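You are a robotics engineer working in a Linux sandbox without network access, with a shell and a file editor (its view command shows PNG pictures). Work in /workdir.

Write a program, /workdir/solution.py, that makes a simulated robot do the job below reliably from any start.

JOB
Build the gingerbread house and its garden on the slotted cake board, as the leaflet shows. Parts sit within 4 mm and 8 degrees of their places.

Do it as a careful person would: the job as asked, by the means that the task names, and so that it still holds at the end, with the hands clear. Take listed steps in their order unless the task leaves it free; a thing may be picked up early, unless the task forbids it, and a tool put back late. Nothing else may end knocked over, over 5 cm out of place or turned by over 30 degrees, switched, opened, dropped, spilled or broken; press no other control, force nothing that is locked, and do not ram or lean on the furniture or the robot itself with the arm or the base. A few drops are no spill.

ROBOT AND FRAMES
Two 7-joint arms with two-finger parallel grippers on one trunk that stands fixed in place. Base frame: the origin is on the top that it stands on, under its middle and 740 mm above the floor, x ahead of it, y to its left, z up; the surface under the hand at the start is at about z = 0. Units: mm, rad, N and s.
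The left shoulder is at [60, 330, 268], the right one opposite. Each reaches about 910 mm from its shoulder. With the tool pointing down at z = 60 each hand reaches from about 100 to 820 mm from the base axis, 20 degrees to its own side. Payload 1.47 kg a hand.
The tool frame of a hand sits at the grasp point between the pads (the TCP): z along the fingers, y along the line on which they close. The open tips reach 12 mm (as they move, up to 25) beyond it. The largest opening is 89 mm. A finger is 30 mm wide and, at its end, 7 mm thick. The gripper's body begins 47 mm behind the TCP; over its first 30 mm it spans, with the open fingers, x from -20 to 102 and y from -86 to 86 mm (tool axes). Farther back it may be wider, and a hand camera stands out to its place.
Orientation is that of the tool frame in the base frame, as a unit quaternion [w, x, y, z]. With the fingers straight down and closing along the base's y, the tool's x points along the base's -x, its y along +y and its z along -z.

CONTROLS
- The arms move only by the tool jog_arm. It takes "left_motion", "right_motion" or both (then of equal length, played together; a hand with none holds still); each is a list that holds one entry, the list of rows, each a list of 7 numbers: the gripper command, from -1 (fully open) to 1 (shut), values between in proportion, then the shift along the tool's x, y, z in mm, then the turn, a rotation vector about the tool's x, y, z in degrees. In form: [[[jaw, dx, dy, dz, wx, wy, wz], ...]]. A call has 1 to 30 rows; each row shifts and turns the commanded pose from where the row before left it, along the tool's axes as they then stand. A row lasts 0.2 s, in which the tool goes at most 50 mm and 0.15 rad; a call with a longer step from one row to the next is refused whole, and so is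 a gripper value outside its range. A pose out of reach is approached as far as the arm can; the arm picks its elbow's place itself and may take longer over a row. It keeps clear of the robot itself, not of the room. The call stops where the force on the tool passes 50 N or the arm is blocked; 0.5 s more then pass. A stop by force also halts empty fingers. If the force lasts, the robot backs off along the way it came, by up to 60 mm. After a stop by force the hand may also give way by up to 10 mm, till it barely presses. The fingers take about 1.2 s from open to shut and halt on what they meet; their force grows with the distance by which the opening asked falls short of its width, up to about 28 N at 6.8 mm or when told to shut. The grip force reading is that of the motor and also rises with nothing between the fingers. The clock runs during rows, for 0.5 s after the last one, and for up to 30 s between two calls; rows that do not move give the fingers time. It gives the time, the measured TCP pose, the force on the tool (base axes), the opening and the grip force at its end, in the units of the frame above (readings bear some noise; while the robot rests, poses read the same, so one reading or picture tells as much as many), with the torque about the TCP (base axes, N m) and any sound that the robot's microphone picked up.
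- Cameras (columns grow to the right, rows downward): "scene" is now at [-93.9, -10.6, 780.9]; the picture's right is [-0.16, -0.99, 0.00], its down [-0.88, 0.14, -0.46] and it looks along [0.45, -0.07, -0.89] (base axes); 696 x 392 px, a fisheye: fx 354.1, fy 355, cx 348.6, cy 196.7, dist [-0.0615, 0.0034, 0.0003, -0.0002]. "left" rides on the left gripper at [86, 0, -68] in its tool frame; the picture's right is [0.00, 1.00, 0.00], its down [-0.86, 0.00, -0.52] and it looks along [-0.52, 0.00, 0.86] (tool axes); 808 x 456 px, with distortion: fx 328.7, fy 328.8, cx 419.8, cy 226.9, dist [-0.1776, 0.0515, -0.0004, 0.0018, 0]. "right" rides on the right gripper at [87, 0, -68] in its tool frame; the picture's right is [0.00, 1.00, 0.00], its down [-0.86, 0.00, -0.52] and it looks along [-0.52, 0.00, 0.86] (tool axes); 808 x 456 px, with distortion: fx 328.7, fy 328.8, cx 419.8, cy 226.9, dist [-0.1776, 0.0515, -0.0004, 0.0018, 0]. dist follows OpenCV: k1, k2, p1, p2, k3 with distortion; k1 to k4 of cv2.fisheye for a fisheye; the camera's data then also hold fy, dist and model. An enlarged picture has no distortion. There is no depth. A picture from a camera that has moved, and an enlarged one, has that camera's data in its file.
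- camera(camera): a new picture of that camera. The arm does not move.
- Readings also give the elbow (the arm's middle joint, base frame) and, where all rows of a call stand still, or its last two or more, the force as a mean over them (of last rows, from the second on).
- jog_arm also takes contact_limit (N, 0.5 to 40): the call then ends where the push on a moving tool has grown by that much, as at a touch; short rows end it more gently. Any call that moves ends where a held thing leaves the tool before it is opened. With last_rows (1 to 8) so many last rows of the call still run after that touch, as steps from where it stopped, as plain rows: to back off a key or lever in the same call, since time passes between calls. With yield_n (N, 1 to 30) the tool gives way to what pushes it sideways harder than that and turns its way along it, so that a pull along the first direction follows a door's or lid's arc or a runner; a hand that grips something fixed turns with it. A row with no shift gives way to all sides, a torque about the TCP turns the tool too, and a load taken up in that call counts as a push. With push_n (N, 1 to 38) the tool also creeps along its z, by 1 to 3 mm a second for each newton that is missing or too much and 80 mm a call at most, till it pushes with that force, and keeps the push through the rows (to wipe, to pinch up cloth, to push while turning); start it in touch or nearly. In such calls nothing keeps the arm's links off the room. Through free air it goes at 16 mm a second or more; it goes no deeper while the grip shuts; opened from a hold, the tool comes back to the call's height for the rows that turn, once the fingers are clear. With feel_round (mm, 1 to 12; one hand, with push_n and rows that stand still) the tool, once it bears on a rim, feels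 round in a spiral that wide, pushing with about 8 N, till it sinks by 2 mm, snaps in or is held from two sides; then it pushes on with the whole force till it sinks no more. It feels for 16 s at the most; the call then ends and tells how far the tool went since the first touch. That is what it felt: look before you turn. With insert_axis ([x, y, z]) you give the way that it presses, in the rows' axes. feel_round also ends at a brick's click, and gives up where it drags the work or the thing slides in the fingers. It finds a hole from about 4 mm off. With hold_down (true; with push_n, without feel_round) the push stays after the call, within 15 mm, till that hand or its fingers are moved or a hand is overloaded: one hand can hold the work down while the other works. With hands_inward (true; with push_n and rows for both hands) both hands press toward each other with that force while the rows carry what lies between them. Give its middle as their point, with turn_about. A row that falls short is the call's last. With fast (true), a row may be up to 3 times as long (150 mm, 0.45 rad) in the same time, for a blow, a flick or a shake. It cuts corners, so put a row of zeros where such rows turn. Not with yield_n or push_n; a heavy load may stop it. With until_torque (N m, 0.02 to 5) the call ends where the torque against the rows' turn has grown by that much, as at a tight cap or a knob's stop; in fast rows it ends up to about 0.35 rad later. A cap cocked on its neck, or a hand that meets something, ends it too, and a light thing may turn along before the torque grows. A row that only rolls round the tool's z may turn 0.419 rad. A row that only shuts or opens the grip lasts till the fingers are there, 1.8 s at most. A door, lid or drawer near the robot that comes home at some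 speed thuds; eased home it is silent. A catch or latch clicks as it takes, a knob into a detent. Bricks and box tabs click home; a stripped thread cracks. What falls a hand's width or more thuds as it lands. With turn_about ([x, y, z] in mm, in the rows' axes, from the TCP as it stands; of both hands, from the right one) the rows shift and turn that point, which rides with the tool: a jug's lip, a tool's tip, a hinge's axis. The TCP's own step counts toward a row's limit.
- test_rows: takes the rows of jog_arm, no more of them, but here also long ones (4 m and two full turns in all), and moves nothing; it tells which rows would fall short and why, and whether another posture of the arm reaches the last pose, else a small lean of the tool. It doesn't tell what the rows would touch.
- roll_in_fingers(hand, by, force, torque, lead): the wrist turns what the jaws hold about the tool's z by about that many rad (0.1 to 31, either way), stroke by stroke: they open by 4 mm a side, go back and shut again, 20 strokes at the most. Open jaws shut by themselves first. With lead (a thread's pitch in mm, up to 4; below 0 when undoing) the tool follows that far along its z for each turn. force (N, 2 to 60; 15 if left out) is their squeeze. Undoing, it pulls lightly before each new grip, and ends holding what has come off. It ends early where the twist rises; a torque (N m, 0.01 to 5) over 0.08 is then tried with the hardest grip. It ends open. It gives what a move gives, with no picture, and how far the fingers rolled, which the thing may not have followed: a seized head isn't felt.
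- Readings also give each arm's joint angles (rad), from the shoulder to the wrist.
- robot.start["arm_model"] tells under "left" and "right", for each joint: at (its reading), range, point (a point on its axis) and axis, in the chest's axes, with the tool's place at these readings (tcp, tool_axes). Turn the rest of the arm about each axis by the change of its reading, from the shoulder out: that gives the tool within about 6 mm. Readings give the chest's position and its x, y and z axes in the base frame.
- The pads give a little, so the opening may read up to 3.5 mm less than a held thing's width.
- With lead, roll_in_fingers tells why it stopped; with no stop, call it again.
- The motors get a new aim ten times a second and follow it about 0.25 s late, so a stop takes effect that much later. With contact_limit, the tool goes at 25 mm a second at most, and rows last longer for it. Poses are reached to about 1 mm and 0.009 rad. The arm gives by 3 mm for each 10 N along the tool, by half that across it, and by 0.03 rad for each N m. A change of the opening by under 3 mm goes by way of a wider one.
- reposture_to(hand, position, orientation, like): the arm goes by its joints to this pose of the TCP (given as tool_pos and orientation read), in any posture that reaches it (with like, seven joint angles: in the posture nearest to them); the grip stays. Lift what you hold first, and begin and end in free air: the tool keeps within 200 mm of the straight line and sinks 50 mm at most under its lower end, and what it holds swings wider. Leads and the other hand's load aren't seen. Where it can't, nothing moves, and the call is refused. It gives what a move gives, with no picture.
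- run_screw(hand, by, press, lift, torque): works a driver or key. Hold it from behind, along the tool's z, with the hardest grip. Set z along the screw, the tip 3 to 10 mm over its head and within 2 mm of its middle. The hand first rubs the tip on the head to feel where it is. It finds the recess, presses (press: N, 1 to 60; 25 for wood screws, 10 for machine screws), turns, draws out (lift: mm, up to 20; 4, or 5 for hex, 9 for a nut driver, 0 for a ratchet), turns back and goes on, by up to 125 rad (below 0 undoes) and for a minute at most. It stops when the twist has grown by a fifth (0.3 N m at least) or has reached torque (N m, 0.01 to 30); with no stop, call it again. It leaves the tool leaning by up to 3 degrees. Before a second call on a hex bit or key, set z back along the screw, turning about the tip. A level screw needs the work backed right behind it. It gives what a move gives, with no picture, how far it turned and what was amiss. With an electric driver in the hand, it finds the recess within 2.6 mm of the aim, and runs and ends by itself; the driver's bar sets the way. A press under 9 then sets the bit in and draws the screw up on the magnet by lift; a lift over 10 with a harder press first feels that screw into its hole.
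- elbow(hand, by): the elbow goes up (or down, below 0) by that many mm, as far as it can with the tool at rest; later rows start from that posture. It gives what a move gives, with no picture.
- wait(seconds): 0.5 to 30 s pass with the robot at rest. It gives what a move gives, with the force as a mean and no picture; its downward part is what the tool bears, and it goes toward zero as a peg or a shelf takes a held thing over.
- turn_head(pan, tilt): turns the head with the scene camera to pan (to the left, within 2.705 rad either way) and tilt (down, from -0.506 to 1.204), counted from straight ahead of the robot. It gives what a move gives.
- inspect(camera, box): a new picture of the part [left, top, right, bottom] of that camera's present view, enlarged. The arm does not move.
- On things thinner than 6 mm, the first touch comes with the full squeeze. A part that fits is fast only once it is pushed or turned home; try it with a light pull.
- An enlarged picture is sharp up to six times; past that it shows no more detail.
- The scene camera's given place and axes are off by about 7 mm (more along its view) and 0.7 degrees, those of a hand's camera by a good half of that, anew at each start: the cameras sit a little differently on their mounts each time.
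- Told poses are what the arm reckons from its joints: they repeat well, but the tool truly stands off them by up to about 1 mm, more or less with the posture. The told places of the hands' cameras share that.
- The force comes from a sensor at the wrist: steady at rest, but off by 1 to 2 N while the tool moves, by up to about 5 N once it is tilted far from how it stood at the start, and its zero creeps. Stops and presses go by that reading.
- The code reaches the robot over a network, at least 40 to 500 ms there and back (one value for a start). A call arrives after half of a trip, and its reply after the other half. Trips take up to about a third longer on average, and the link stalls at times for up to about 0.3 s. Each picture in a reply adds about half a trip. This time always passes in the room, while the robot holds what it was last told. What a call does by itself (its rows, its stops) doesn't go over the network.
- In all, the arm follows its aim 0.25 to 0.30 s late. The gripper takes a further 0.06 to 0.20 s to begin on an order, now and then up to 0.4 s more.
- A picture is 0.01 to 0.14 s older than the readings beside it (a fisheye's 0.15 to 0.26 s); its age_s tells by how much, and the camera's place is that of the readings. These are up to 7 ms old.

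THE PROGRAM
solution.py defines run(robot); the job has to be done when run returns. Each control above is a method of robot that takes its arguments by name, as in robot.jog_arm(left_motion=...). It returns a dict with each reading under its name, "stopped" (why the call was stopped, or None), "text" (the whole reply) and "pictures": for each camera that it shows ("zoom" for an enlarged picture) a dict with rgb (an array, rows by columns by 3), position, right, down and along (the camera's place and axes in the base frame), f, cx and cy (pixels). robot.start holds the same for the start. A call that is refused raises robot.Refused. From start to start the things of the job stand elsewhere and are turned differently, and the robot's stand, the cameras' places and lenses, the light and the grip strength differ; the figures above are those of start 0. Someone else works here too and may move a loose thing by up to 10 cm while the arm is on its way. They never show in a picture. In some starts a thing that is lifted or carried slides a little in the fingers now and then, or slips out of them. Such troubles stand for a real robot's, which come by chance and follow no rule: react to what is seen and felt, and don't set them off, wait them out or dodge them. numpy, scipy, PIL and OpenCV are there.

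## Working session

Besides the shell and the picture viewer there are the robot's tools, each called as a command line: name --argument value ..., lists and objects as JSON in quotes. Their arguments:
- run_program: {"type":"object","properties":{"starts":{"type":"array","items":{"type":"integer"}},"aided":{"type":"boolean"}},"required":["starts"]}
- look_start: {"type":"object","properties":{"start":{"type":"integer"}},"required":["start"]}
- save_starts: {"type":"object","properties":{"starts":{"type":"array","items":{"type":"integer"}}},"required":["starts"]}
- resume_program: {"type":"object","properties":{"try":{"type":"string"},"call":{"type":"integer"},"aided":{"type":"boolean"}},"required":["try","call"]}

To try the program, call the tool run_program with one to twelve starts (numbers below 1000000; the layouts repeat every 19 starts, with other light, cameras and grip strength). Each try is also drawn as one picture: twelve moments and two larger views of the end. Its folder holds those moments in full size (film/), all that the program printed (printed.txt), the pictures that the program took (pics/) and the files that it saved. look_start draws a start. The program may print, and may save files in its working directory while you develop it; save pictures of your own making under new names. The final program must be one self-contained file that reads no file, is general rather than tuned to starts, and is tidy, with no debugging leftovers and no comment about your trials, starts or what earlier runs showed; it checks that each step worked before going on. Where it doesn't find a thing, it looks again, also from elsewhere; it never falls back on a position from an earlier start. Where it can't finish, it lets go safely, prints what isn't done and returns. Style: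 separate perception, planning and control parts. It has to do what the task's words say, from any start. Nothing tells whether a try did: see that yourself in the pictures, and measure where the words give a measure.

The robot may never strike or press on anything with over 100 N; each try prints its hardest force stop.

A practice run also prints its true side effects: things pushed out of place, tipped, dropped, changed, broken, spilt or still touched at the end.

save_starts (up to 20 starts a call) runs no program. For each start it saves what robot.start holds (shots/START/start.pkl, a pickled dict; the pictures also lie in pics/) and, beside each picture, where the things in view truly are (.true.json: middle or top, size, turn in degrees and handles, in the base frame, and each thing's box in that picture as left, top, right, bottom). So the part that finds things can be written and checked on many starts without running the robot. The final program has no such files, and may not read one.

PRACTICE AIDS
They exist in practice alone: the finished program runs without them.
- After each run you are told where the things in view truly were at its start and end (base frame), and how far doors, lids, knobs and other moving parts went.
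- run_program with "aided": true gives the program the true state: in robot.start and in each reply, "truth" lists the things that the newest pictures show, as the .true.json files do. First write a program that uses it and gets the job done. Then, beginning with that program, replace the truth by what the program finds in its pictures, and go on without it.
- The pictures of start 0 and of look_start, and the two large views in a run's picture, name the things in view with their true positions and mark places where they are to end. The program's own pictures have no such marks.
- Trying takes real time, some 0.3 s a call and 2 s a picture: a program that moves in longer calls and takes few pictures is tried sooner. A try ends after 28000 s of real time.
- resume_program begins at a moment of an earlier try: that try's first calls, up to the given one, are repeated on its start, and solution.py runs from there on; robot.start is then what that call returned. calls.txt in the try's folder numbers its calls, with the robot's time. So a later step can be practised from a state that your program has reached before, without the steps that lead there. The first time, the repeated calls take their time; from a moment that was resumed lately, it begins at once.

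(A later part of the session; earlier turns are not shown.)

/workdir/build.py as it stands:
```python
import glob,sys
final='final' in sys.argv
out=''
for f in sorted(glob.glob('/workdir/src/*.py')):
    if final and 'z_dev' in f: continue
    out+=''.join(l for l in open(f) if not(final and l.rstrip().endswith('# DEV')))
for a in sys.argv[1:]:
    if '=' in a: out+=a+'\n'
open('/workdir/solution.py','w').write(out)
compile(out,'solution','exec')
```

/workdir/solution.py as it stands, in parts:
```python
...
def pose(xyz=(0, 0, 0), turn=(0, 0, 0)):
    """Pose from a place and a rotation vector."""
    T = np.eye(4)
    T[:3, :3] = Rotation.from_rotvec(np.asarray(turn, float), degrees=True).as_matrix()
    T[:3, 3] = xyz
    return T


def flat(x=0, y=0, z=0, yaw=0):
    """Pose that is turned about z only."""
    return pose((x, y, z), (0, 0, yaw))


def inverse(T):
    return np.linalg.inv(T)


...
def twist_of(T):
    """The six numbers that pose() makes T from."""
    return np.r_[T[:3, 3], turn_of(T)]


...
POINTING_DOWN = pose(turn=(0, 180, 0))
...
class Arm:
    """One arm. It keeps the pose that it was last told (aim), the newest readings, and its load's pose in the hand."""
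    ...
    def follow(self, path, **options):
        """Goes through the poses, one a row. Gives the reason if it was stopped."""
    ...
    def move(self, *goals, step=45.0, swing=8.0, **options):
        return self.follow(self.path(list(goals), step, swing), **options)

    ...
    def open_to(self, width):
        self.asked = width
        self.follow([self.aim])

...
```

```bash
cd /workdir && awk '{printf "%s/%s:%s,%s,%ss>%s,%s%s | ", $2,$3,$4,$5,$6,$7,$8,($9=="True"?" STOP":""); if(NR%5==0) print ""}' runs/034_start210/cyc.txt
```

```text
35.5/16.8:17.2,0.8,1.5s>17.2,1.2 | 22/16.8:17.2,0.4,1.9s>17.2,0.3 | 35.5/16.8:17.2,0.1,1.5s>17.2,0.4 | 22/16.8:17.2,0.1,1.3s>17.2,0.1 | 35.5/16.8:17.2,0.1,1.5s>17.2,0.2 | 
22/16.8:17.2,0.0,1.3s>17.2,0.0 | 35.5/16.8:17.2,0.1,1.5s>17.2,0.1 | 22/16.8:17.2,0.1,1.3s>17.2,0.2 | 35.5/16.8:17.2,0.1,1.5s>17.2,0.0 | 22/16.8:17.2,0.1,1.3s>17.2,0.1 | 
35.5/16.8:17.2,0.1,1.5s>17.2,0.0 | 22/16.8:17.2,0.0,1.7s>17.2,0.1 | 35.5/16.8:17.2,0.1,1.5s>17.2,0.0 | 22/16.8:17.2,0.0,1.3s>17.2,0.0 | 35.5/16.8:17.2,0.0,1.5s>17.2,0.1 | 
22/16.8:17.2,0.0,1.3s>17.2,0.1 | 35.5/16.8:17.2,0.1,1.5s>17.2,0.0 | 22/16.8:17.2,0.0,1.3s>17.2,0.2 | 35.5/16.8:17.2,0.0,1.5s>17.2,0.1 | 22/16.8:17.2,0.1,1.2s>17.2,0.0 | 
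35.5/16.8:17.2,0.0,1.5s>17.2,0.2 | 22/16.8:17.2,0.0,1.3s>17.2,0.1 | 35.5/16.8:17.2,0.1,1.5s>17.2,0.0 | 22/16.8:17.2,0.1,1.3s>17.2,0.0 | 35.5/16.8:17.2,0.0,1.5s>17.2,0.0 | 
22/16.8:17.2,0.0,1.3s>17.2,0.1 | 35.5/16.8:17.2,0.0,1.5s>17.2,0.1 | 22/16.8:17.2,0.0,1.3s>17.2,0.1 | 35.5/16.8:17.2,0.1,1.5s>17.2,0.1 | 22/16.8:17.2,0.0,1.3s>17.2,0.0 | 
35.5/16.8:17.2,0.1,1.5s>17.2,0.0 | 22/16.8:17.2,0.1,1.3s>17.2,0.0 | 35.5/16.8:17.2,0.0,1.5s>17.2,0.0 | 22/16.8:17.2,0.2,1.3s>17.2,0.6 | 35.5/16.8:17.2,0.4,1.5s>17.2,0.3 | 
22/16.8:17.2,0.2,1.5s>17.2,0.1 | 35.5/16.8:17.2,0.1,1.5s>17.2,0.1 | 22/16.8:17.2,0.1,2.1s>17.2,0.0 | 35.5/16.8:17.2,0.0,1.6s>17.2,0.1 | 22/16.8:17.2,0.2,1.2s>17.2,0.0 | 
35.5/16.5:16.8,1.6,1.4s>16.8,1.3 | 22/16.5:17.2,1.0,1.3s>17.2,0.5 | 35.5/16.5:16.8,2.0,1.5s>16.8,1.5 | 22/16.5:16.8,2.3,1.8s>16.8,1.6 | 35.5/16.5:17.2,0.3,1.5s>17.2,0.7 | 
22/16.5:16.8,1.3,1.9s>16.8,1.5 | 35.5/16.5:17.2,0.6,1.5s>17.2,1.3 | 22/16.5:16.8,1.1,1.4s>16.8,2.0 | 35.5/16.5:17.2,0.8,1.5s>17.2,1.0 | 22/16.5:17.2,0.2,1.3s>17.2,0.1 | 
35.5/16.5:16.8,1.6,1.5s>16.8,2.0 | 22/16.5:17.2,0.6,1.5s>17.2,0.5 | 35.5/16.5:17.2,0.3,1.5s>17.2,0.5 | 22/16.5:16.8,1.6,1.3s>16.8,1.4 | 35.5/16.5:17.2,0.6,1.5s>17.2,0.8 | 
22/16.5:16.8,0.4,2.0s>16.8,0.6 | 35.5/16.5:17.2,0.9,1.9s>17.2,0.2 | 22/16.5:16.8,1.2,1.4s>16.8,2.0 | 35.5/16.5:17.2,1.2,1.7s>17.2,0.6 | 22/16.5:16.8,1.8,1.3s>16.8,1.1 | 
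35.5/16.5:17.2,0.9,1.5s>17.2,0.3 | 22/16.5:17.2,0.0,1.3s>17.2,0.3 | 35.5/16.5:16.8,2.1,1.5s>16.8,1.9 | 22/16.5:16.8,0.1,1.3s>16.8,0.1 | 35.5/16.5:17.2,0.1,1.5s>17.2,0.4 | 
22/16.5:16.8,2.0,1.3s>16.8,1.7 | 35.5/16.5:17.2,0.6,1.5s>17.2,0.4 | 22/16.5:17.2,0.2,1.3s>17.2,0.7 | 35.5/16.5:16.8,1.6,1.4s>16.8,2.3 | 22/16.5:16.8,1.7,1.8s>16.8,1.1 | 
35.5/16.5:17.2,0.2,1.5s>17.2,0.6 | 22/16.5:17.2,0.8,1.9s>17.2,1.0 | 35.5/16.5:16.8,1.9,1.5s>16.8,2.3 | 22/16.5:17.2,0.8,1.2s>17.2,1.3 | 35.5/16.5:17.2,0.8,1.4s>17.2,0.4 | 
22/16.5:16.8,2.1,1.3s>16.8,1.2 | 35.5/16.5:17.2,1.1,1.5s>17.2,0.4 | 22/16.5:17.2,0.6,1.3s>17.2,0.3 | 35.5/16.5:16.8,1.2,1.7s>16.8,2.2 | 22/16.5:17.2,0.9,1.2s>17.2,0.1 | 
35.5/16.2:16.8,1.7,1.5s>16.8,2.3 | 22/16.2:23.9,0.7,2.0s>16.8,1.2 | 35.5/16.2:16.8,2.3,1.4s>16.8,1.9 | 22/16.2:16.8,2.1,1.9s>16.8,2.0 | 35.5/16.2:17.2,1.2,1.5s>17.2,0.6 | 
22/16.2:16.8,2.1,1.3s>16.8,1.9 | 35.5/16.2:16.8,2.6,1.5s>16.8,2.2 | 22/16.2:16.8,0.9,1.7s>16.8,0.8 | 35.5/16.2:16.8,2.1,1.7s>16.8,1.9 | 22/16.2:16.8,2.6,1.3s>16.8,1.9 | 
35.5/16.2:16.8,1.2,1.5s>16.8,0.8 | 22/16.2:16.8,2.0,1.3s>16.8,1.5 | 35.5/16.2:16.8,2.6,1.5s>16.8,2.1 | 22/16.2:16.8,2.2,1.3s>16.8,1.6 | 35.5/16.2:16.8,2.3,1.5s>16.8,2.7 | 
22/16.2:17.2,1.5,2.0s>16.8,1.0 | 35.5/16.2:16.8,1.8,1.4s>16.8,2.0 | 22/16.2:16.8,2.4,1.3s>16.8,2.5 | 35.5/16.2:16.8,0.4,1.5s>16.8,0.9 | 22/16.2:16.8,1.7,1.2s>16.8,2.4 | 
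35.5/16.2:16.8,2.5,1.4s>16.8,2.6 | 22/16.2:16.8,1.3,1.3s>16.8,1.3 | 35.5/16.2:16.8,2.3,1.7s>16.8,2.3 | 22/16.2:17.2,0.6,1.3s>17.2,1.4 | 35.5/16.2:16.8,2.4,1.5s>16.8,1.8 | 
22/16.2:16.8,2.5,1.3s>16.8,2.3 | 35.5/16.2:16.8,1.2,1.5s>16.8,0.6 | 22/16.2:16.8,1.9,1.3s>16.8,2.4 | 35.5/16.2:16.8,2.3,1.4s>16.8,2.8 | 22/16.2:16.8,0.5,1.3s>16.8,0.8 | 
35.5/16.2:16.8,1.8,1.5s>16.8,2.2 | 22/16.2:16.8,2.0,2.1s>16.8,2.3 | 35.5/16.2:16.8,2.5,1.4s>16.8,2.4 | 22/16.2:17.2,0.9,1.3s>17.2,1.1 | 35.5/16.2:16.8,2.2,1.9s>16.8,1.9 | 
22/16.2:16.8,2.1,1.3s>16.8,2.0 | 35.5/16.2:16.8,1.1,1.5s>16.8,1.2 | 22/16.2:16.8,2.5,1.9s>16.8,2.0 | 35.5/16.2:16.8,2.7,1.4s>16.8,2.3 | 22/16.2:16.8,1.0,1.3s>16.8,0.5 | 
35.5/15.9:16.8,2.2,1.4s>16.8,1.6 | 22/15.9:16.8,2.7,1.2s>16.8,2.3 | 35.5/15.9:16.8,2.9,1.7s>16.8,2.5 | 22/15.9:16.8,1.3,1.8s>16.8,1.6 | 35.5/15.9:16.8,2.7,1.5s>16.8,2.6 | 
22/15.9:16.8,3.2,1.5s>16.8,2.4 | 35.5/15.9:16.8,2.6,1.5s>16.8,2.5 | 22/15.9:16.8,3.1,1.3s>16.8,2.7 | 35.5/15.9:16.8,2.3,1.4s>16.8,3.2 | 22/15.9:16.8,3.2,1.3s>16.8,2.6 | 
35.5/15.9:16.8,2.5,1.8s>16.8,2.4 | 22/15.9:16.8,1.9,1.9s>16.8,1.8 | 35.5/15.9:16.8,2.9,1.7s>16.8,3.1 | 22/15.9:16.8,1.8,1.8s>16.8,1.4 | 35.5/15.9:16.8,1.8,1.5s>16.8,2.0 | 
22/15.9:16.8,3.9,2.0s>16.8,3.8 | 35.5/15.9:16.8,2.9,1.5s>16.8,3.2 | 22/15.9:16.8,2.8,1.3s>16.8,2.4 | 35.5/15.9:16.8,2.9,1.4s>16.8,2.7 | 22/15.9:16.8,1.4,2.0s>16.8,1.4 | 
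35.5/15.9:16.8,2.4,1.5s>16.8,2.5 | 22/15.9:16.8,2.5,1.2s>16.8,2.1 | 35.5/15.9:16.8,2.4,1.5s>16.8,2.5 | 22/15.9:16.8,2.6,1.5s>16.8,2.5 | 35.5/15.9:16.8,2.8,1.5s>16.8,2.6 | 
22/15.9:16.8,2.7,1.3s>16.8,2.6 | 35.5/15.9:16.8,3.1,1.5s>16.8,2.4 | 22/15.9:16.8,2.4,1.9s>16.8,2.7 | 35.5/15.9:16.8,2.9,1.5s>16.8,2.6 | 22/15.9:16.8,2.7,1.3s>16.8,2.9 | 
35.5/15.9:16.8,2.4,1.5s>16.8,3.4 | 22/15.9:16.8,3.0,1.3s>16.8,2.7 | 35.5/15.9:16.8,3.0,1.5s>16.8,2.6 | 22/15.9:16.8,2.9,1.3s>16.8,2.8 | 35.5/15.9:16.8,2.9,1.5s>16.8,2.5 | 
22/15.9:16.8,2.6,1.9s>16.8,1.8 | 35.5/15.9:16.8,3.0,1.5s>16.8,2.6 | 22/15.9:16.8,1.3,1.8s>16.8,2.1 | 35.5/15.9:16.8,2.4,1.5s>16.8,2.7 | 22/15.9:16.8,2.1,1.9s>16.8,1.9 | 
35.5/15.5:16.8,5.5,2.2s>16.8,3.1 | 22/15.5:16.8,3.3,1.4s>16.8,3.5 | 35.5/15.5:16.8,2.7,1.4s>16.8,2.3 | 22/15.5:16.8,3.6,1.3s>16.8,2.2 | 35.5/15.5:16.8,3.2,1.5s>16.8,2.5 | 
22/15.5:16.8,3.0,1.3s>16.8,2.6 | 35.5/15.5:16.8,3.0,1.5s>16.8,2.3 | 22/15.5:16.8,2.8,1.3s>16.8,3.1 | 35.5/15.5:16.8,2.4,1.5s>16.8,3.1 | 22/15.5:16.8,2.0,1.2s>16.8,3.3 | 
35.5/15.5:16.8,2.8,1.5s>16.8,2.0 | 22/15.5:16.8,2.4,1.2s>16.8,2.7 | 35.5/15.5:16.8,3.0,1.5s>16.8,3.0 | 22/15.5:16.8,2.9,1.3s>16.8,2.7 | 35.5/15.5:16.8,3.3,1.5s>16.8,3.2 | 
22/15.5:16.8,2.2,1.3s>16.8,1.9 | 35.5/15.5:16.8,2.8,1.4s>16.8,2.9 | 22/15.5:16.8,2.5,1.3s>16.8,2.7 | 35.5/15.5:16.8,3.2,1.7s>16.8,3.1 | 22/15.5:16.8,2.6,1.3s>16.8,2.4 | 
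35.5/15.5:16.8,2.9,1.5s>16.8,2.5 | 22/15.5:16.8,3.5,1.5s>16.8,3.1 | 35.5/15.5:16.8,2.6,1.5s>16.8,2.9 | 22/15.5:16.8,3.1,1.3s>16.8,2.8 | 35.5/15.5:16.8,3.0,1.5s>16.8,3.0 | 
22/15.5:16.8,4.3,1.5s>16.8,4.0 | 35.5/15.5:16.8,3.0,1.5s>16.8,3.3 | 22/15.5:16.8,2.5,1.9s>16.8,2.5 | 35.5/15.5:16.8,3.0,1.4s>16.8,2.4 | 22/15.5:16.8,2.5,1.3s>16.8,2.7 | 
35.5/15.5:16.8,3.1,1.5s>16.8,2.7 | 22/15.5:16.8,2.9,1.3s>16.8,2.8 | 35.5/15.5:16.8,2.3,1.5s>16.8,2.7 | 22/15.5:16.8,3.0,1.3s>16.8,2.2 | 35.5/15.5:16.8,2.4,1.7s>16.8,2.5 | 
22/15.5:16.8,2.4,1.3s>16.8,2.9 | 35.5/15.5:16.8,2.0,1.5s>16.8,2.6 | 22/15.5:16.8,2.6,1.9s>16.8,3.0 | 35.5/15.5:16.8,2.6,1.4s>16.8,3.0 | 22/15.5:16.8,2.9,1.3s>16.8,3.1 | 
```

```bash
cd /workdir && cat > x1.py <<'E'

def run(robot):
    rd = dict(robot.start)
    for k, v in robot.wait(seconds=0.5).items(): rd[k] = v
    arm = Arm(robot, 'left', rd)
    arm.asked = 35.5
    base = arm.aim.copy()
    rng = np.random.default_rng(1)
    out = open('cyc.txt', 'w')
    y = 0
    for asked in (16.2, 15.9, 15.5):
        for k in range(50):
            w = (35.5, 24)[k % 2]
            arm.open_to(w)
            off = rng.choice([0.5, 1, 2]) * (-1 if y > 0 else 1)
            y += off
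            arm.move(base @ flat(y=y))
            t = rd['time']
            arm.asked = asked
            st = arm.follow([arm.aim])
            a = (arm.opening, arm.squeeze, round(rd['time'] - t, 1))
            rd.update(robot.wait(seconds=0.5))
            print('cyc', f"{w}/{abs(off)}", asked, *a, arm.opening, arm.squeeze, bool(st), file=out)
    arm.open_to(25)
    out.close()
E
python3 build.py && cat x1.py >> solution.py
```

```text
(no output)
```

resume_program --try "033_start210" --call 437

```text
start 210: the program ran to its end; ended at 1494 s after 602 calls; force stops 0; side effects: none; picture: runs/035_start210/film.png
truly, at the start (base frame, mm): slotted cake board middle [535.0, -40.0, 12.0], turned 90.0 degrees; gingerbread door gable middle [472.0, -338.0, 56.0], turned 94.0 degrees; gingerbread window gable middle [427.0, -340.0, 56.0], turned 94.0 degrees; gingerbread side wall middle [521.0, -391.0, 34.0], turned 94.0 degrees; gingerbread roof panel middle [621.0, -384.0, 15.0], turned 94.0 degrees; gingerbread tree foot middle [476.0, 199.0, 35.0], turned 93.0 degrees; gingerbread tree top middle [431.0, 197.0, 43.0], turned 93.0 degrees; gingerbread fence middle [521.0, 198.0, 23.0], turned 93.0 degrees; gingerbread side wall middle [514.0, -279.0, 34.0], turned 94.0 degrees; gingerbread roof panel middle [615.0, -273.0, 15.0], turned 94.0 degrees; gingerbread tree foot middle [470.0, 299.0, 35.0], turned 93.0 degrees; gingerbread tree top middle [425.0, 296.0, 43.0], turned 93.0 degrees; gingerbread fence middle [515.0, 306.0, 23.0], turned 93.0 degrees; gingerbread door middle [566.0, 205.0, 28.0], turned 93.0 degrees; gingerbread heart middle [560.0, 305.0, 27.0], turned 93.0 degrees; peppermint stick middle [611.0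, 258.0, 17.0], turned 3.0 degrees
truly, at the end (base frame, mm): slotted cake board middle [535.0, -40.0, 12.0], turned 90.0 degrees; gingerbread door gable middle [532.0, -40.0, 64.0], turned -90.0 degrees; gingerbread window gable middle [439.0, -40.0, 64.0], turned -90.0 degrees; gingerbread roof panel middle [486.0, -80.0, 101.0], turned 90.0 degrees; gingerbread tree foot middle [520.0, -148.0, 43.0], turned 90.0 degrees; gingerbread tree top middle [521.0, -148.0, 63.0], turned -179.0 degrees; gingerbread fence middle [631.0, -134.0, 31.0], turned 90.0 degrees; gingerbread side wall middle [486.0, -91.0, 42.0], turned 0.0 degrees; gingerbread roof panel middle [484.0, 0.0, 101.0], turned 90.0 degrees; gingerbread tree foot middle [555.0, 68.0, 43.0], turned 90.0 degrees; gingerbread tree top middle [556.0, 68.0, 63.0], turned 180.0 degrees; gingerbread fence middle [631.0, 54.0, 31.0], turned 90.0 degrees; gingerbread door middle [561.0, -15.0, 36.0], turned -155.0 degrees; gingerbread heart middle [578.0, -110.0, 35.0], turned 90.0 degrees; peppermint stick middle [486.0, -40.0, 126.0], turned -90.0 degrees; red gumdrop middle [598.0, -66.0, 22.0], turned 40.0 degrees
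```

```bash
cd /workdir && awk '{printf "%s/%s:%s,%s,%ss>%s,%s%s | ", $2,$3,$4,$5,$6,$7,$8,($9=="True"?" STOP":""); if(NR%5==0) print ""}' runs/035_start210/cyc.txt
```

```text
35.5/1.0/16.2:17.2,0.9,1.5s>17.2,0.3 | 24/1.0/16.2:16.8,2.0,1.5s>16.8,2.4 | 35.5/2.0/16.2:16.8,2.4,1.5s>16.8,2.2 | 24/2.0/16.2:16.8,1.3,1.3s>16.8,0.8 | 35.5/0.5/16.2:16.8,2.1,1.5s>16.8,2.6 | 
24/0.5/16.2:16.8,2.4,1.3s>16.8,2.3 | 35.5/2.0/16.2:16.8,0.8,1.7s>16.8,1.2 | 24/2.0/16.2:16.8,2.8,1.3s>16.8,2.1 | 35.5/0.5/16.2:16.8,0.8,1.7s>16.8,0.9 | 24/0.5/16.2:16.8,2.3,1.3s>16.8,1.9 | 
35.5/2.0/16.2:16.8,1.1,1.4s>16.8,0.5 | 24/1.0/16.2:16.8,2.7,1.5s>16.8,2.1 | 35.5/0.5/16.2:16.8,2.5,1.5s>16.8,2.6 | 24/2.0/16.2:16.8,0.9,1.2s>16.8,0.9 | 35.5/0.5/16.2:16.8,2.2,1.5s>16.8,2.6 | 
24/1.0/16.2:16.8,0.9,1.3s>16.8,0.5 | 35.5/1.0/16.2:16.8,2.2,1.5s>16.8,2.0 | 24/1.0/16.2:16.8,2.5,1.5s>16.8,2.6 | 35.5/0.5/16.2:16.8,0.3,1.5s>16.8,0.6 | 24/0.5/16.2:16.8,1.7,1.5s>16.8,1.7 | 
35.5/2.0/16.2:16.8,0.9,1.5s>16.8,1.1 | 24/2.0/16.2:16.8,1.9,1.3s>16.8,1.7 | 35.5/2.0/16.2:16.8,0.7,1.4s>16.8,0.9 | 24/1.0/16.2:16.8,1.8,1.2s>16.8,2.0 | 35.5/2.0/16.2:16.8,0.4,1.5s>16.8,0.6 | 
24/0.5/16.2:16.8,1.9,1.3s>16.8,1.7 | 35.5/1.0/16.2:16.8,1.4,1.4s>16.8,0.2 | 24/2.0/16.2:16.8,2.3,1.6s>16.8,1.6 | 35.5/0.5/16.2:16.8,0.9,1.5s>16.8,0.5 | 24/0.5/16.2:16.8,1.6,1.3s>16.8,2.6 | 
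35.5/0.5/16.2:16.8,0.4,1.5s>16.8,0.7 | 24/1.0/16.2:16.8,1.9,1.3s>16.8,1.6 | 35.5/2.0/16.2:16.8,1.1,1.5s>16.8,1.3 | 24/0.5/16.2:16.8,1.8,1.3s>16.8,1.9 | 35.5/1.0/16.2:16.8,1.2,1.7s>16.8,1.3 | 
24/1.0/16.2:16.8,1.7,1.2s>16.8,2.1 | 35.5/2.0/16.2:16.8,0.7,1.4s>16.8,0.3 | 24/0.5/16.2:16.8,2.2,1.3s>16.8,2.0 | 35.5/1.0/16.2:16.8,0.6,1.5s>16.8,0.3 | 24/0.5/16.2:16.8,2.1,1.5s>16.8,1.9 | 
35.5/0.5/16.2:16.8,0.2,1.4s>16.8,0.7 | 24/2.0/16.2:16.8,1.6,1.3s>16.8,1.9 | 35.5/0.5/16.2:16.8,0.6,1.5s>16.8,0.7 | 24/0.5/16.2:16.8,1.9,1.3s>16.8,1.9 | 35.5/1.0/16.2:16.8,1.2,1.5s>16.8,0.7 | 
24/1.0/16.2:16.8,1.9,1.5s>16.8,2.0 | 35.5/0.5/16.2:16.8,0.9,1.5s>16.8,0.7 | 24/2.0/16.2:16.8,2.3,1.3s>16.8,1.9 | 35.5/2.0/16.2:16.8,0.5,1.4s>16.8,0.3 | 24/2.0/16.2:16.8,1.5,1.3s>16.8,1.4 | 
35.5/0.5/15.9:16.8,2.8,1.5s>16.8,2.6 | 24/2.0/15.9:16.8,2.9,1.3s>16.8,2.4 | 35.5/0.5/15.9:16.8,2.5,1.5s>16.8,2.9 | 24/1.0/15.9:16.8,2.7,1.3s>16.8,2.8 | 35.5/2.0/15.9:16.8,3.0,1.5s>16.8,2.5 | 
24/0.5/15.9:16.8,2.8,1.5s>16.8,2.7 | 35.5/2.0/15.9:16.8,2.7,1.5s>16.8,2.3 | 24/0.5/15.9:16.8,2.5,1.4s>16.8,3.3 | 35.5/0.5/15.9:16.8,2.9,1.4s>16.8,3.0 | 24/2.0/15.9:16.8,2.5,1.3s>16.8,2.6 | 
35.5/1.0/15.9:16.8,2.4,1.5s>16.8,2.8 | 24/1.0/15.9:16.8,2.7,1.3s>16.8,2.6 | 35.5/0.5/15.9:16.8,2.7,1.5s>16.8,2.5 | 24/0.5/15.9:16.8,3.1,1.3s>16.8,2.8 | 35.5/1.0/15.9:16.8,3.0,1.5s>16.8,3.0 | 
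24/1.0/15.9:16.8,3.4,1.4s>16.8,2.7 | 35.5/1.0/15.9:16.8,2.7,1.5s>16.8,2.2 | 24/2.0/15.9:16.8,2.3,1.2s>16.8,2.1 | 35.5/1.0/15.9:16.8,2.6,1.5s>16.8,3.1 | 24/1.0/15.9:16.8,3.1,1.3s>16.8,3.1 | 
35.5/2.0/15.9:16.8,3.0,1.5s>16.8,2.9 | 24/2.0/15.9:16.8,2.5,1.5s>16.8,2.6 | 35.5/1.0/15.9:16.8,2.8,1.4s>16.8,2.5 | 24/0.5/15.9:16.8,2.9,1.2s>16.8,3.1 | 35.5/2.0/15.9:16.8,3.0,1.5s>16.8,2.7 | 
24/1.0/15.9:16.8,2.9,1.2s>16.8,2.8 | 35.5/2.0/15.9:16.8,2.3,1.5s>16.8,2.5 | 24/1.0/15.9:16.8,2.4,1.3s>16.8,2.3 | 35.5/1.0/15.9:16.8,2.4,1.5s>16.8,2.2 | 24/0.5/15.9:16.8,2.1,1.3s>16.8,2.2 | 
35.5/1.0/15.9:16.8,2.5,1.4s>16.8,2.6 | 24/1.0/15.9:16.8,2.4,1.2s>16.8,2.6 | 35.5/2.0/15.9:16.8,2.3,1.5s>16.8,2.4 | 24/2.0/15.9:16.8,2.3,1.3s>16.8,2.9 | 35.5/0.5/15.9:16.8,3.1,1.5s>16.8,2.6 | 
24/1.0/15.9:16.8,3.0,1.5s>16.8,2.7 | 35.5/2.0/15.9:16.8,2.9,1.5s>16.8,2.7 | 24/0.5/15.9:16.8,2.4,1.3s>16.8,2.8 | 35.5/1.0/15.9:16.8,2.7,1.5s>16.8,2.5 | 24/2.0/15.9:16.8,3.0,1.3s>16.8,2.5 | 
35.5/1.0/15.9:16.8,2.9,1.4s>16.8,2.7 | 24/1.0/15.9:16.8,2.6,1.5s>16.8,3.3 | 35.5/2.0/15.9:16.8,3.1,1.5s>16.8,3.5 | 24/1.0/15.9:16.8,3.0,1.5s>16.8,2.8 | 35.5/2.0/15.9:16.8,2.5,1.5s>16.8,2.6 | 
24/2.0/15.9:16.8,2.5,1.3s>16.8,2.8 | 35.5/0.5/15.9:16.8,2.9,1.5s>16.8,2.4 | 24/0.5/15.9:16.8,3.0,1.3s>16.8,3.2 | 35.5/1.0/15.9:16.8,3.2,1.7s>16.8,2.9 | 24/2.0/15.9:16.8,2.9,1.3s>16.8,2.7 | 
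35.5/0.5/15.5:16.8,2.9,1.4s>16.8,2.7 | 24/2.0/15.5:16.8,2.8,1.2s>16.8,2.4 | 35.5/2.0/15.5:16.8,2.5,1.5s>16.8,2.7 | 24/2.0/15.5:16.8,3.6,1.3s>16.8,2.8 | 35.5/2.0/15.5:16.8,3.0,1.5s>16.8,3.1 | 
24/0.5/15.5:16.8,3.0,1.3s>16.8,2.8 | 35.5/1.0/15.5:16.8,2.8,1.4s>16.8,2.4 | 24/2.0/15.5:16.8,3.1,1.3s>16.8,2.4 | 35.5/1.0/15.5:16.8,2.3,1.5s>16.8,2.8 | 24/0.5/15.5:16.8,2.7,1.4s>16.8,2.8 | 
35.5/1.0/15.5:16.8,2.4,1.5s>16.8,2.3 | 24/0.5/15.5:16.8,2.7,1.3s>16.8,3.5 | 35.5/0.5/15.5:16.8,3.0,1.5s>16.8,2.6 | 24/2.0/15.5:16.8,3.0,1.3s>16.8,2.7 | 35.5/2.0/15.5:16.8,3.3,1.5s>16.8,2.4 | 
24/2.0/15.5:16.8,2.5,1.5s>16.8,2.9 | 35.5/2.0/15.5:16.8,2.8,1.7s>16.8,2.0 | 24/2.0/15.5:16.8,2.6,1.2s>16.8,2.6 | 35.5/0.5/15.5:16.8,2.9,1.5s>16.8,2.7 | 24/1.0/15.5:16.8,2.5,1.2s>16.8,2.6 | 
35.5/1.0/15.5:16.8,2.6,1.5s>16.8,2.1 | 24/0.5/15.5:16.8,2.9,1.5s>16.8,2.7 | 35.5/2.0/15.5:16.8,3.5,1.5s>16.8,2.1 | 24/0.5/15.5:16.8,3.1,1.5s>16.8,2.6 | 35.5/2.0/15.5:16.8,2.9,1.5s>16.8,2.8 | 
24/1.0/15.5:16.8,3.2,1.3s>16.8,3.0 | 35.5/0.5/15.5:16.8,3.3,1.5s>16.8,3.0 | 24/2.0/15.5:16.8,2.3,1.5s>16.8,2.9 | 35.5/1.0/15.5:16.8,3.7,1.4s>16.8,2.8 | 24/2.0/15.5:16.8,2.3,1.3s>16.8,3.3 | 
35.5/2.0/15.5:16.8,2.8,1.9s>16.8,2.5 | 24/0.5/15.5:16.8,3.2,1.3s>16.8,2.8 | 35.5/1.0/15.5:16.8,3.0,1.6s>16.8,3.0 | 24/0.5/15.5:16.8,2.8,1.4s>16.8,3.0 | 35.5/2.0/15.5:16.8,2.2,1.6s>16.8,2.8 | 
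24/1.0/15.5:16.8,2.7,1.3s>16.8,2.5 | 35.5/2.0/15.5:16.8,3.6,1.5s>16.8,3.2 | 24/2.0/15.5:16.8,2.5,1.3s>16.8,2.7 | 35.5/2.0/15.5:16.8,2.8,1.6s>16.8,2.4 | 24/2.0/15.5:16.3,2.5,1.3s>16.3,2.7 | 
35.5/2.0/15.5:16.8,3.0,1.5s>16.8,2.5 | 24/0.5/15.5:16.8,2.8,1.5s>16.8,3.1 | 35.5/0.5/15.5:16.8,2.8,1.5s>16.8,3.1 | 24/1.0/15.5:16.8,2.8,1.5s>16.8,2.4 | 35.5/1.0/15.5:16.8,2.9,1.5s>16.8,3.1 | 
24/2.0/15.5:16.8,2.2,1.5s>16.8,2.8 | 35.5/2.0/15.5:16.8,2.7,1.5s>16.8,2.8 | 24/1.0/15.5:16.8,3.3,1.2s>16.8,2.6 | 35.5/1.0/15.5:16.8,2.7,1.9s>16.8,2.4 | 24/1.0/15.5:16.8,3.1,1.5s>16.8,3.2 | 
```

```bash
cd /workdir && cat > x1.py <<'E'

def run(robot):
    rd = dict(robot.start)
    def show(r): print(r['time'], r['left_width'], r['left_grip_force'], r['left_contact_force'], r['stopped'])
    jaw = lambda w: 1 - 2 * w / 88.9
    show(robot.jog_arm(left_motion=[[[jaw(15.5), 0, 0, 0, 0, 0, 0]]]))
    for k in range(4): show(robot.wait(seconds=0.5))
    show(robot.jog_arm(left_motion=[[[jaw(24), 0, 0, 0, 0, 0, 0]]]))
    show(robot.jog_arm(left_motion=[[[jaw(15.5), 0, 0, 0, 0, 0, 0]]]))
E
python3 build.py && cat x1.py >> solution.py
```

```text
(no output)
```

resume_program --try "033_start210" --call 437

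```text
start 210: the program ran to its end; ended at 709 s after 7 calls; force stops 0; side effects: house yellow is still touched; picture: runs/036_start210/film.png
truly, at the start (base frame, mm): slotted cake board middle [535.0, -40.0, 12.0], turned 90.0 degrees; gingerbread door gable middle [472.0, -338.0, 56.0], turned 94.0 degrees; gingerbread window gable middle [427.0, -340.0, 56.0], turned 94.0 degrees; gingerbread side wall middle [521.0, -391.0, 34.0], turned 94.0 degrees; gingerbread roof panel middle [621.0, -384.0, 15.0], turned 94.0 degrees; gingerbread tree foot middle [476.0, 199.0, 35.0], turned 93.0 degrees; gingerbread tree top middle [431.0, 197.0, 43.0], turned 93.0 degrees; gingerbread fence middle [521.0, 198.0, 23.0], turned 93.0 degrees; gingerbread side wall middle [514.0, -279.0, 34.0], turned 94.0 degrees; gingerbread roof panel middle [615.0, -273.0, 15.0], turned 94.0 degrees; gingerbread tree foot middle [470.0, 299.0, 35.0], turned 93.0 degrees; gingerbread tree top middle [425.0, 296.0, 43.0], turned 93.0 degrees; gingerbread fence middle [515.0, 306.0, 23.0], turned 93.0 degrees; gingerbread door middle [566.0, 205.0, 28.0], turned 93.0 degrees; gingerbread heart middle [560.0, 305.0, 27.0], turned 93.0 degrees; peppermint stick middle [611.0, 258.0, 17.0], turned 3.0 degrees
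truly, at the end (base frame, mm): slotted cake board middle [535.0, -40.0, 12.0], turned 90.0 degrees; gingerbread door gable middle [532.0, -40.0, 64.0], turned -90.0 degrees; gingerbread window gable middle [439.0, -40.0, 64.0], turned -90.0 degrees; gingerbread roof panel middle [486.0, -80.0, 101.0], turned 90.0 degrees; gingerbread tree foot middle [520.0, -148.0, 43.0], turned 90.0 degrees; gingerbread tree top middle [521.0, -148.0, 63.0], turned -179.0 degrees; gingerbread fence middle [631.0, -134.0, 31.0], turned 90.0 degrees; gingerbread side wall middle [486.0, -91.0, 42.0], turned 0.0 degrees; gingerbread roof panel middle [484.0, 0.0, 101.0], turned 90.0 degrees; gingerbread tree foot middle [555.0, 68.0, 43.0], turned 90.0 degrees; gingerbread tree top middle [556.0, 68.0, 63.0], turned 180.0 degrees; gingerbread fence middle [631.0, 54.0, 31.0], turned 90.0 degrees; gingerbread door middle [561.0, -15.0, 36.0], turned -155.0 degrees; gingerbread heart middle [578.0, -110.0, 35.0], turned 90.0 degrees; peppermint stick middle [486.0, -40.0, 126.0], turned -90.0 degrees; red gumdrop middle [598.0, -66.0, 22.0], turned 40.0 degrees
700.5 16.3 10.4 [0.2, 0.8, -0.3] None
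701.9 15.6 0.5 [0.4, 0.9, -0.3] None
703.2 15.6 0.8 [0.3, 0.8, -0.4] None
704.5 15.6 0.8 [0.3, 0.8, -0.4] None
705.9 15.6 0.7 [0.3, 0.8, -0.4] None
707.1 23.7 0.0 [0.3, 0.7, -0.2] None
708.6 16.1 0.1 [0.3, 0.6, -0.2] None
```

```bash
cd /workdir && cat runs/036_start210/printed.txt; sed -n 430,445p runs/033_start210/calls.txt | cut -c1-200
```

```text
700.5 16.3 10.4 [0.2, 0.8, -0.3] None
701.9 15.6 0.5 [0.4, 0.9, -0.3] None
703.2 15.6 0.8 [0.3, 0.8, -0.4] None
704.5 15.6 0.8 [0.3, 0.8, -0.4] None
705.9 15.6 0.7 [0.3, 0.8, -0.4] None
707.1 23.7 0.0 [0.3, 0.7, -0.2] None
708.6 16.1 0.1 [0.3, 0.6, -0.2] None
430 687.8 s inspect
431 688.3 s inspect
432 691.3 s jog_arm
433 693.6 s jog_arm
434 693.9 s camera
435 695.3 s jog_arm
436 698.0 s jog_arm
437 698.3 s camera
438 701.1 s jog_arm
439 702.4 s wait
440 703.7 s jog_arm
441 705.2 s jog_arm
442 706.5 s wait
443 708.0 s jog_arm
444 709.5 s jog_arm
445 710.8 s wait
```

```bash
cd /workdir && cat > x1.py <<'E'

def run(robot):
    rd = dict(robot.start)
    for k, v in robot.wait(seconds=0.5).items(): rd[k] = v
    arm = Arm(robot, 'left', rd)
    arm.asked = 35.5
    base = arm.aim.copy()
    grip = pose((4.27, 0, 30.77), (0, 10, 0)) @ inverse(POINTING_DOWN)
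    part = base @ inverse(grip)
    print(twist_of(part))
    rng = np.random.default_rng(1)
    out = open('cyc.txt', 'w')
    arm.open_to(16.5)
    print(arm.opening, arm.squeeze)
    y = 0
    for asked in (15.5,):
        for k in range(60):
            w = (35.5, 24)[k % 2]
            arm.open_to(w)
            off = rng.choice([4, 8, 12, 16, 22, 30]) * (-1 if y > 0 else 1)
            y += off
            arm.move(part @ flat(yaw=y) @ grip)
            t = rd['time']
            arm.asked = asked
            st = arm.follow([arm.aim])
            a = (arm.opening, arm.squeeze, round(rd['time'] - t, 1))
            rd.update(robot.wait(seconds=0.5))
            print('cyc', f"{w}/{y}", asked, *a, arm.opening, arm.squeeze, bool(st), file=out)
    arm.open_to(25)
    out.close()
E
python3 build.py && cat x1.py >> solution.py
```

```text
(no output)
```

resume_program --try "033_start210" --call 437

```text
start 210: the program ran to its end; ended at 1041 s after 243 calls; force stops 0; side effects: none; picture: runs/037_start210/film.png
truly, at the start (base frame, mm): slotted cake board middle [535.0, -40.0, 12.0], turned 90.0 degrees; gingerbread door gable middle [472.0, -338.0, 56.0], turned 94.0 degrees; gingerbread window gable middle [427.0, -340.0, 56.0], turned 94.0 degrees; gingerbread side wall middle [521.0, -391.0, 34.0], turned 94.0 degrees; gingerbread roof panel middle [621.0, -384.0, 15.0], turned 94.0 degrees; gingerbread tree foot middle [476.0, 199.0, 35.0], turned 93.0 degrees; gingerbread tree top middle [431.0, 197.0, 43.0], turned 93.0 degrees; gingerbread fence middle [521.0, 198.0, 23.0], turned 93.0 degrees; gingerbread side wall middle [514.0, -279.0, 34.0], turned 94.0 degrees; gingerbread roof panel middle [615.0, -273.0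, 15.0], turned 94.0 degrees; gingerbread tree foot middle [470.0, 299.0, 35.0], turned 93.0 degrees; gingerbread tree top middle [425.0, 296.0, 43.0], turned 93.0 degrees; gingerbread fence middle [515.0, 306.0, 23.0], turned 93.0 degrees; gingerbread door middle [566.0, 205.0, 28.0], turned 93.0 degrees; gingerbread heart middle [560.0, 305.0, 27.0], turned 93.0 degrees; peppermint stick middle [611.0, 258.0, 17.0], turned 3.0 degrees
truly, at the end (base frame, mm): slotted cake board middle [535.0, -40.0, 12.0], turned 90.0 degrees; gingerbread door gable middle [532.0, -40.0, 64.0], turned -90.0 degrees; gingerbread window gable middle [439.0, -40.0, 64.0], turned -90.0 degrees; gingerbread roof panel middle [486.0, -80.0, 101.0], turned 90.0 degrees; gingerbread tree foot middle [520.0, -148.0, 43.0], turned 90.0 degrees; gingerbread tree top middle [521.0, -148.0, 63.0], turned -179.0 degrees; gingerbread fence middle [631.0, -134.0, 31.0], turned 90.0 degrees; gingerbread side wall middle [486.0, -91.0, 42.0], turned 0.0 degrees; gingerbread roof panel middle [484.0, 0.0, 101.0], turned 90.0 degrees; gingerbread tree foot middle [555.0, 68.0, 43.0], turned 90.0 degrees; gingerbread tree top middle [556.0, 68.0, 63.0], turned 180.0 degrees; gingerbread fence middle [631.0, 54.0, 31.0], turned 90.0 degrees; gingerbread door middle [561.0, -15.0, 36.0], turned -155.0 degrees; gingerbread heart middle [578.0, -110.0, 35.0], turned 90.0 degrees; peppermint stick middle [486.0, -40.0, 126.0], turned -90.0 degrees; red gumdrop middle [598.0, -66.0, 22.0], turned 40.0 degrees
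[750.45 165.69   0.52   0.24  -0.21 165.13]
17.2 0.5
```

```bash
cd /workdir && awk '{printf "%s/%s:%s,%s,%ss>%s,%s%s | ", $2,$3,$4,$5,$6,$7,$8,($9=="True"?" STOP":""); if(NR%5==0) print ""}' runs/037_start210/cyc.txt
```

```text
35.5/12/15.5:16.8,3.8,1.4s>16.8,4.1 | 24/-4/15.5:16.8,3.4,1.3s>16.8,3.0 | 35.5/18/15.5:16.8,2.8,1.5s>16.8,3.0 | 24/-12/15.5:17.2,2.8,1.5s>17.2,2.9 | 35.5/-8/15.5:16.8,4.1,2.1s>16.8,3.9 | 
24/-4/15.5:16.8,3.2,1.3s>16.8,3.0 | 35.5/18/15.5:16.8,2.9,1.5s>16.8,2.7 | 24/-12/15.5:17.2,3.2,1.5s>17.2,2.8 | 35.5/-4/15.5:16.8,7.9,2.0s>16.8,3.4 | 24/4/15.5:16.8,2.8,1.5s>16.8,2.8 | 
35.5/-26/15.5:16.8,2.8,1.5s>16.8,3.0 | 24/-14/15.5:16.3,15.2,2.0s>16.1,0.8 | 35.5/-6/15.5:16.1,0.7,1.5s>16.1,0.0 | 24/16/15.5:16.1,1.7,1.3s>16.1,2.1 | 35.5/8/15.5:16.1,0.7,1.5s>16.1,0.7 | 
24/-4/15.5:16.1,1.8,1.3s>16.1,1.5 | 35.5/12/15.5:16.1,0.8,1.5s>16.1,1.2 | 24/-4/15.5:15.6,2.2,1.3s>15.6,1.8 | 35.5/0/15.5:16.1,0.0,1.5s>16.1,0.0 | 24/4/15.5:16.1,1.0,1.2s>16.1,1.1 | 
35.5/-26/15.5:16.1,1.8,1.5s>16.1,1.5 | 24/-4/15.5:16.1,1.5,1.5s>16.1,1.3 | 35.5/26/15.5:16.1,2.2,1.7s>16.1,2.9 | 24/10/15.5:16.1,2.2,1.3s>16.1,2.0 | 35.5/-12/15.5:16.1,0.9,1.4s>16.1,0.7 | 
24/-4/15.5:16.1,0.2,1.2s>16.1,0.2 | 35.5/8/15.5:16.1,2.1,1.5s>16.1,2.0 | 24/-14/15.5:16.1,0.6,1.3s>16.1,0.9 | 35.5/-10/15.5:16.1,0.5,1.7s>16.1,0.2 | 24/-2/15.5:15.6,1.4,1.5s>15.6,1.4 | 
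35.5/2/15.5:16.1,1.1,1.5s>16.1,0.5 | 24/-10/15.5:16.1,0.2,1.5s>16.1,0.6 | 35.5/20/15.5:16.1,1.7,1.7s>16.1,2.4 | 24/16/15.5:16.3,1.1,1.5s>16.3,0.7 | 35.5/4/15.5:16.1,2.2,1.5s>16.1,1.9 | 
24/-8/15.5:16.1,0.2,1.5s>16.1,0.4 | 35.5/22/15.5:16.3,0.8,1.5s>16.3,0.8 | 24/14/15.5:16.1,1.3,1.5s>16.1,2.0 | 35.5/-2/15.5:16.1,0.7,1.5s>16.1,0.2 | 24/6/15.5:16.1,2.2,1.3s>16.1,2.0 | 
35.5/2/15.5:16.1,0.6,1.5s>16.1,0.0 | 24/-20/15.5:16.1,0.1,1.2s>16.1,0.0 | 35.5/-16/15.5:16.1,0.3,1.7s>16.1,0.1 | 24/-8/15.5:15.6,1.9,1.3s>15.6,1.7 | 35.5/4/15.5:16.1,0.2,1.7s>16.1,0.4 | 
24/-8/15.5:16.1,0.0,1.2s>16.1,0.1 | 35.5/-4/15.5:15.6,1.4,1.4s>15.6,1.6 | 24/26/15.5:16.3,1.3,1.3s>16.3,1.1 | 35.5/4/15.5:16.1,1.5,1.9s>16.1,1.5 | 24/-26/15.5:16.1,0.7,1.3s>16.1,0.8 | 
35.5/-22/15.5:15.6,1.7,1.5s>15.6,1.7 | 24/0/15.5:16.1,0.7,1.3s>16.1,0.9 | 35.5/8/15.5:16.1,0.5,1.7s>16.1,0.6 | 24/-8/15.5:16.1,1.5,1.3s>16.1,2.0 | 35.5/22/15.5:16.1,1.5,1.5s>16.1,1.3 | 
24/14/15.5:16.1,1.6,1.5s>16.1,2.6 | 35.5/-8/15.5:16.1,0.2,1.5s>16.1,0.4 | 24/-4/15.5:15.6,1.4,1.3s>15.6,1.5 | 35.5/4/15.5:16.1,0.9,1.5s>16.1,0.6 | 24/-26/15.5:16.1,0.3,1.3s>16.1,0.0 | 
```

```bash
cd /workdir && ls runs/*/cyc.txt; f=$(ls runs/*/cyc.txt | head -1); awk '$6>6' $f; python3 - <<'E'
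import glob,numpy as np
f=sorted(glob.glob('/workdir/runs/*/cyc.txt'))[0]
d=np.array([[float(x) for x in l.split()[1:]] for l in open(f)])
for a in (6.2,6.4,6.6):
  for o in (0,1,1.8):
    m=d[(d[:,2]==a)&(abs(d[:,0])==o)]
    ok=m[m[:,4]<8]
    print(a,o,len(m),'latch',(m[:,4]>8).sum(),'F',np.percentile(ok[:,4],[10,50,90]),'w',np.percentile(ok[:,3],[10,50,90]),'lat',np.percentile(np.hypot(ok[:,5],ok[:,6]),[50,90]).round(1))
E
cat t17.py; python3 t17.py 033 | tail -15
```

```text
runs/032_start201/cyc.txt
runs/034_start210/cyc.txt
runs/035_start210/cyc.txt
runs/037_start210/cyc.txt
cyc 1.0 13 6.6 6.5 19.0 0.4 0.2 -0.3 0.998997483196149
cyc 1.8 25 6.2 5.9 22.9 0.4 0.2 0.0 1.9990703643859433
cyc -1.8 25 6.2 5.9 20.9 0.1 0.1 -0.2 -1.5989962818579215
cyc -1.8 25 6.2 5.9 21.7 0.3 0.6 -0.1 -2.2996774406689156
cyc 1.8 25 6.2 5.9 21.2 0.7 0.5 -0.1 1.49871596959008
cyc 1.8 13 6.2 5.9 19.6 0.6 0.5 0.0 2.0002672977697102
cyc -1.8 13 6.4 5.9 20.0 0.6 0.6 0.0 -2.1011552869896377
cyc 1.8 25 6.6 5.9 18.0 0.6 0.7 -0.2 1.5996880524904782
cyc 1.8 13 6.2 5.9 21.4 0.1 0.8 -0.3 2.2996774406689156
cyc 1.8 13 6.4 5.9 21.8 0.3 0.9 0.2 1.6995288751669477
cyc 1.8 25 6.4 5.9 21.6 0.4 0.9 0.1 2.0007159976214552
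6.2 0 16 latch 0 F [0.  0.1 1.3] w [6.5  6.5  6.95] lat [0.9 1.1]
6.2 1 54 latch 0 F [0.   0.4  1.77] w [6.5 6.5 6.8] lat [0.9 1.1]
6.2 1.8 50 latch 6 F [0.1  0.35 1.7 ] w [6.5 6.5 6.8] lat [0.9 1.1]
6.4 0 28 latch 0 F [0.  0.1 0.9] w [6.5 6.5 7.1] lat [0.8 0.9]
6.4 1 65 latch 0 F [0.  0.1 1.4] w [6.5 6.5 6.8] lat [0.9 1.1]
6.4 1.8 51 latch 3 F [0.   0.3  1.36] w [6.5 6.8 7.1] lat [0.8 1.3]
6.6 0 31 latch 0 F [0.  0.1 1.3] w [6.5 6.5 7.1] lat [0.8 1.1]
6.6 1 58 latch 1 F [0.   0.1  1.08] w [6.5 6.8 7.1] lat [0.8 1.1]
6.6 1.8 47 latch 1 F [0.  0.3 1.5] w [6.5 6.8 7.1] lat [0.9 1.2]
from dev import *
import sys
rows=[]
for run in sorted(glob.glob('runs/'+sys.argv[1]+'*')):
    d=pickle.load(open(run+'/tape.pkl','rb'));T=d['tape']
    for s in d['snaps']:
        if not s['tag'].startswith('pre '): continue
        kind=s['tag'][4:]
        if kind not in HALF_OUTLINES: continue
        side=s['views'][0]['camera'];k=s['calls']
        if T[k][0]!='jog_arm' or len(T[k][1].get(side+'_motion',[[]])[0])!=1 or T[k][1][side+'_motion'][0][0][0]<0.8: continue
        a0=Arm(None,side,T[k-2][2]).tool;a1=Arm(None,side,T[k][2]).tool
        P=min([P for n,P in s['parts'] if n==kind],key=lambda P:np.linalg.norm(P[:2,3]-a1[:2,3]))
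        y0,y1=[apply(inverse(P),apply(a,(0,0,24)))[1] for a in (a0,a1)]
        rows.append((y0,y1,T[k][2][side+'_grip_force']))
        if rows[-1][2]>9: print(run,kind,rows[-1])
r=np.array(rows);print(len(r),r.std(0),np.corrcoef(r[:,:2].T)[0,1],np.histogram(abs(r[:,1]),[0,.5,1,1.5,2,5])[0])
runs/033_start225 fence (np.float64(-0.005945798934476443), np.float64(-0.40133208375351614), 18.8)
67 [0.23 0.28 2.38] 0.6850132647963184 [62  5  0  0  0]
```

```bash
cd /workdir && python3 - <<'E'
import glob,numpy as np,collections
acc=collections.defaultdict(list);n=collections.defaultdict(list)
for f in sorted(glob.glob('runs/0[23][36]_*/log.txt')):
    kind=None;seq=[]
    for l in open(f):
        w=l.split()
        if l.startswith('====='): kind=' '.join(w[1:-1])
        if l.startswith('grip '):
            seq.append((float(w[1]),float(w[2]),float(w[3]),l[l.index('['):].strip()))
            if seq[-1][2]>1.5 or len(seq)==14:
                k='gum' if 'gum' in kind else kind if kind in('roof panel','peppermint stick') else 'cookie'
                acc[k].append(seq[-1][2]);n[k].append(len(seq))
                if seq[-1][2]>6 and k=='cookie': print(f[5:17],kind,seq)
                seq=[]
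for k in acc:
    print(k,len(acc[k]),np.histogram(acc[k],[0,1.5,2,2.5,3,4,5,6,8,12,30])[0],np.bincount(n[k]))
E
```

```text
023_start100 window gable [(5.8, 6.0, 22.0, '[-0.1  0.7 -0.2]')]
023_start107 fence [(6.1, 6.1, 21.1, '[ 0.2 -0.4  0.5]')]
023_start108 tree foot [(6.1, 7.2, 0.1, '[-0.2  0.1 -0.1]'), (6.0, 6.0, 22.1, '[-0.3  0.   0. ]')]
023_start110 window gable [(5.8, 6.1, 21.6, '[-0.1 -0.2  0.1]')]
023_start110 heart [(6.1, 6.5, 21.5, '[ 0.  -0.3  0. ]')]
023_start110 tree foot [(6.1, 6.1, 21.8, '[0.5 0.1 0.4]')]
023_start113 window gable [(5.8, 5.9, 22.5, '[ 0.3 -0.3  0.3]')]
023_start113 door gable [(5.8, 6.3, 21.8, '[-0.1  0.  -0.1]')]
023_start113 side wall [(5.9, 6.3, 22.2, '[ 0.3 -0.2  0.1]')]
023_start113 side wall [(5.9, 6.3, 22.8, '[0.4 0.  0.2]')]
026_start201 fence [(6.4, 6.5, 19.1, '[ 0.2  0.1 -0.1]')]
026_start206 side wall [(6.4, 6.5, 16.0, '[-0.6 -0.7 -0.3]')]
026_start207 tree foot [(6.4, 6.0, 22.0, '[0.3 0.1 0.3]')]
033_start216 side wall [(6.4, 6.4, 17.7, '[-0.9 -0.1 -0.3]')]
033_start222 tree top [(6.4, 6.3, 19.4, '[ 1.1  0.  -0.1]')]
033_start224 fence [(6.4, 6.4, 19.7, '[ 0.2  0.  -0.1]')]
033_start225 fence [(6.4, 6.4, 19.1, '[-0.1  0.1 -0.1]')]
cookie 332 [  0  42  65  81 112  15   0   0   0  17] [  0 261  27  30   9   3   0   1   0   1]
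roof panel 60 [ 3  0  0  0  4 12 23 15  3  0] [ 0 57  0  0  0  0  0  0  0  0  0  0  0  0  3]
peppermint stick 27 [0 2 1 6 9 6 1 0 2 0] [ 0 23  3  1]
gum 104 [ 6  8  7 12 36 15 18  2  0  0] [ 0 91  2  1  0  0  0  1  0  0  0  0  0  1  8]
```

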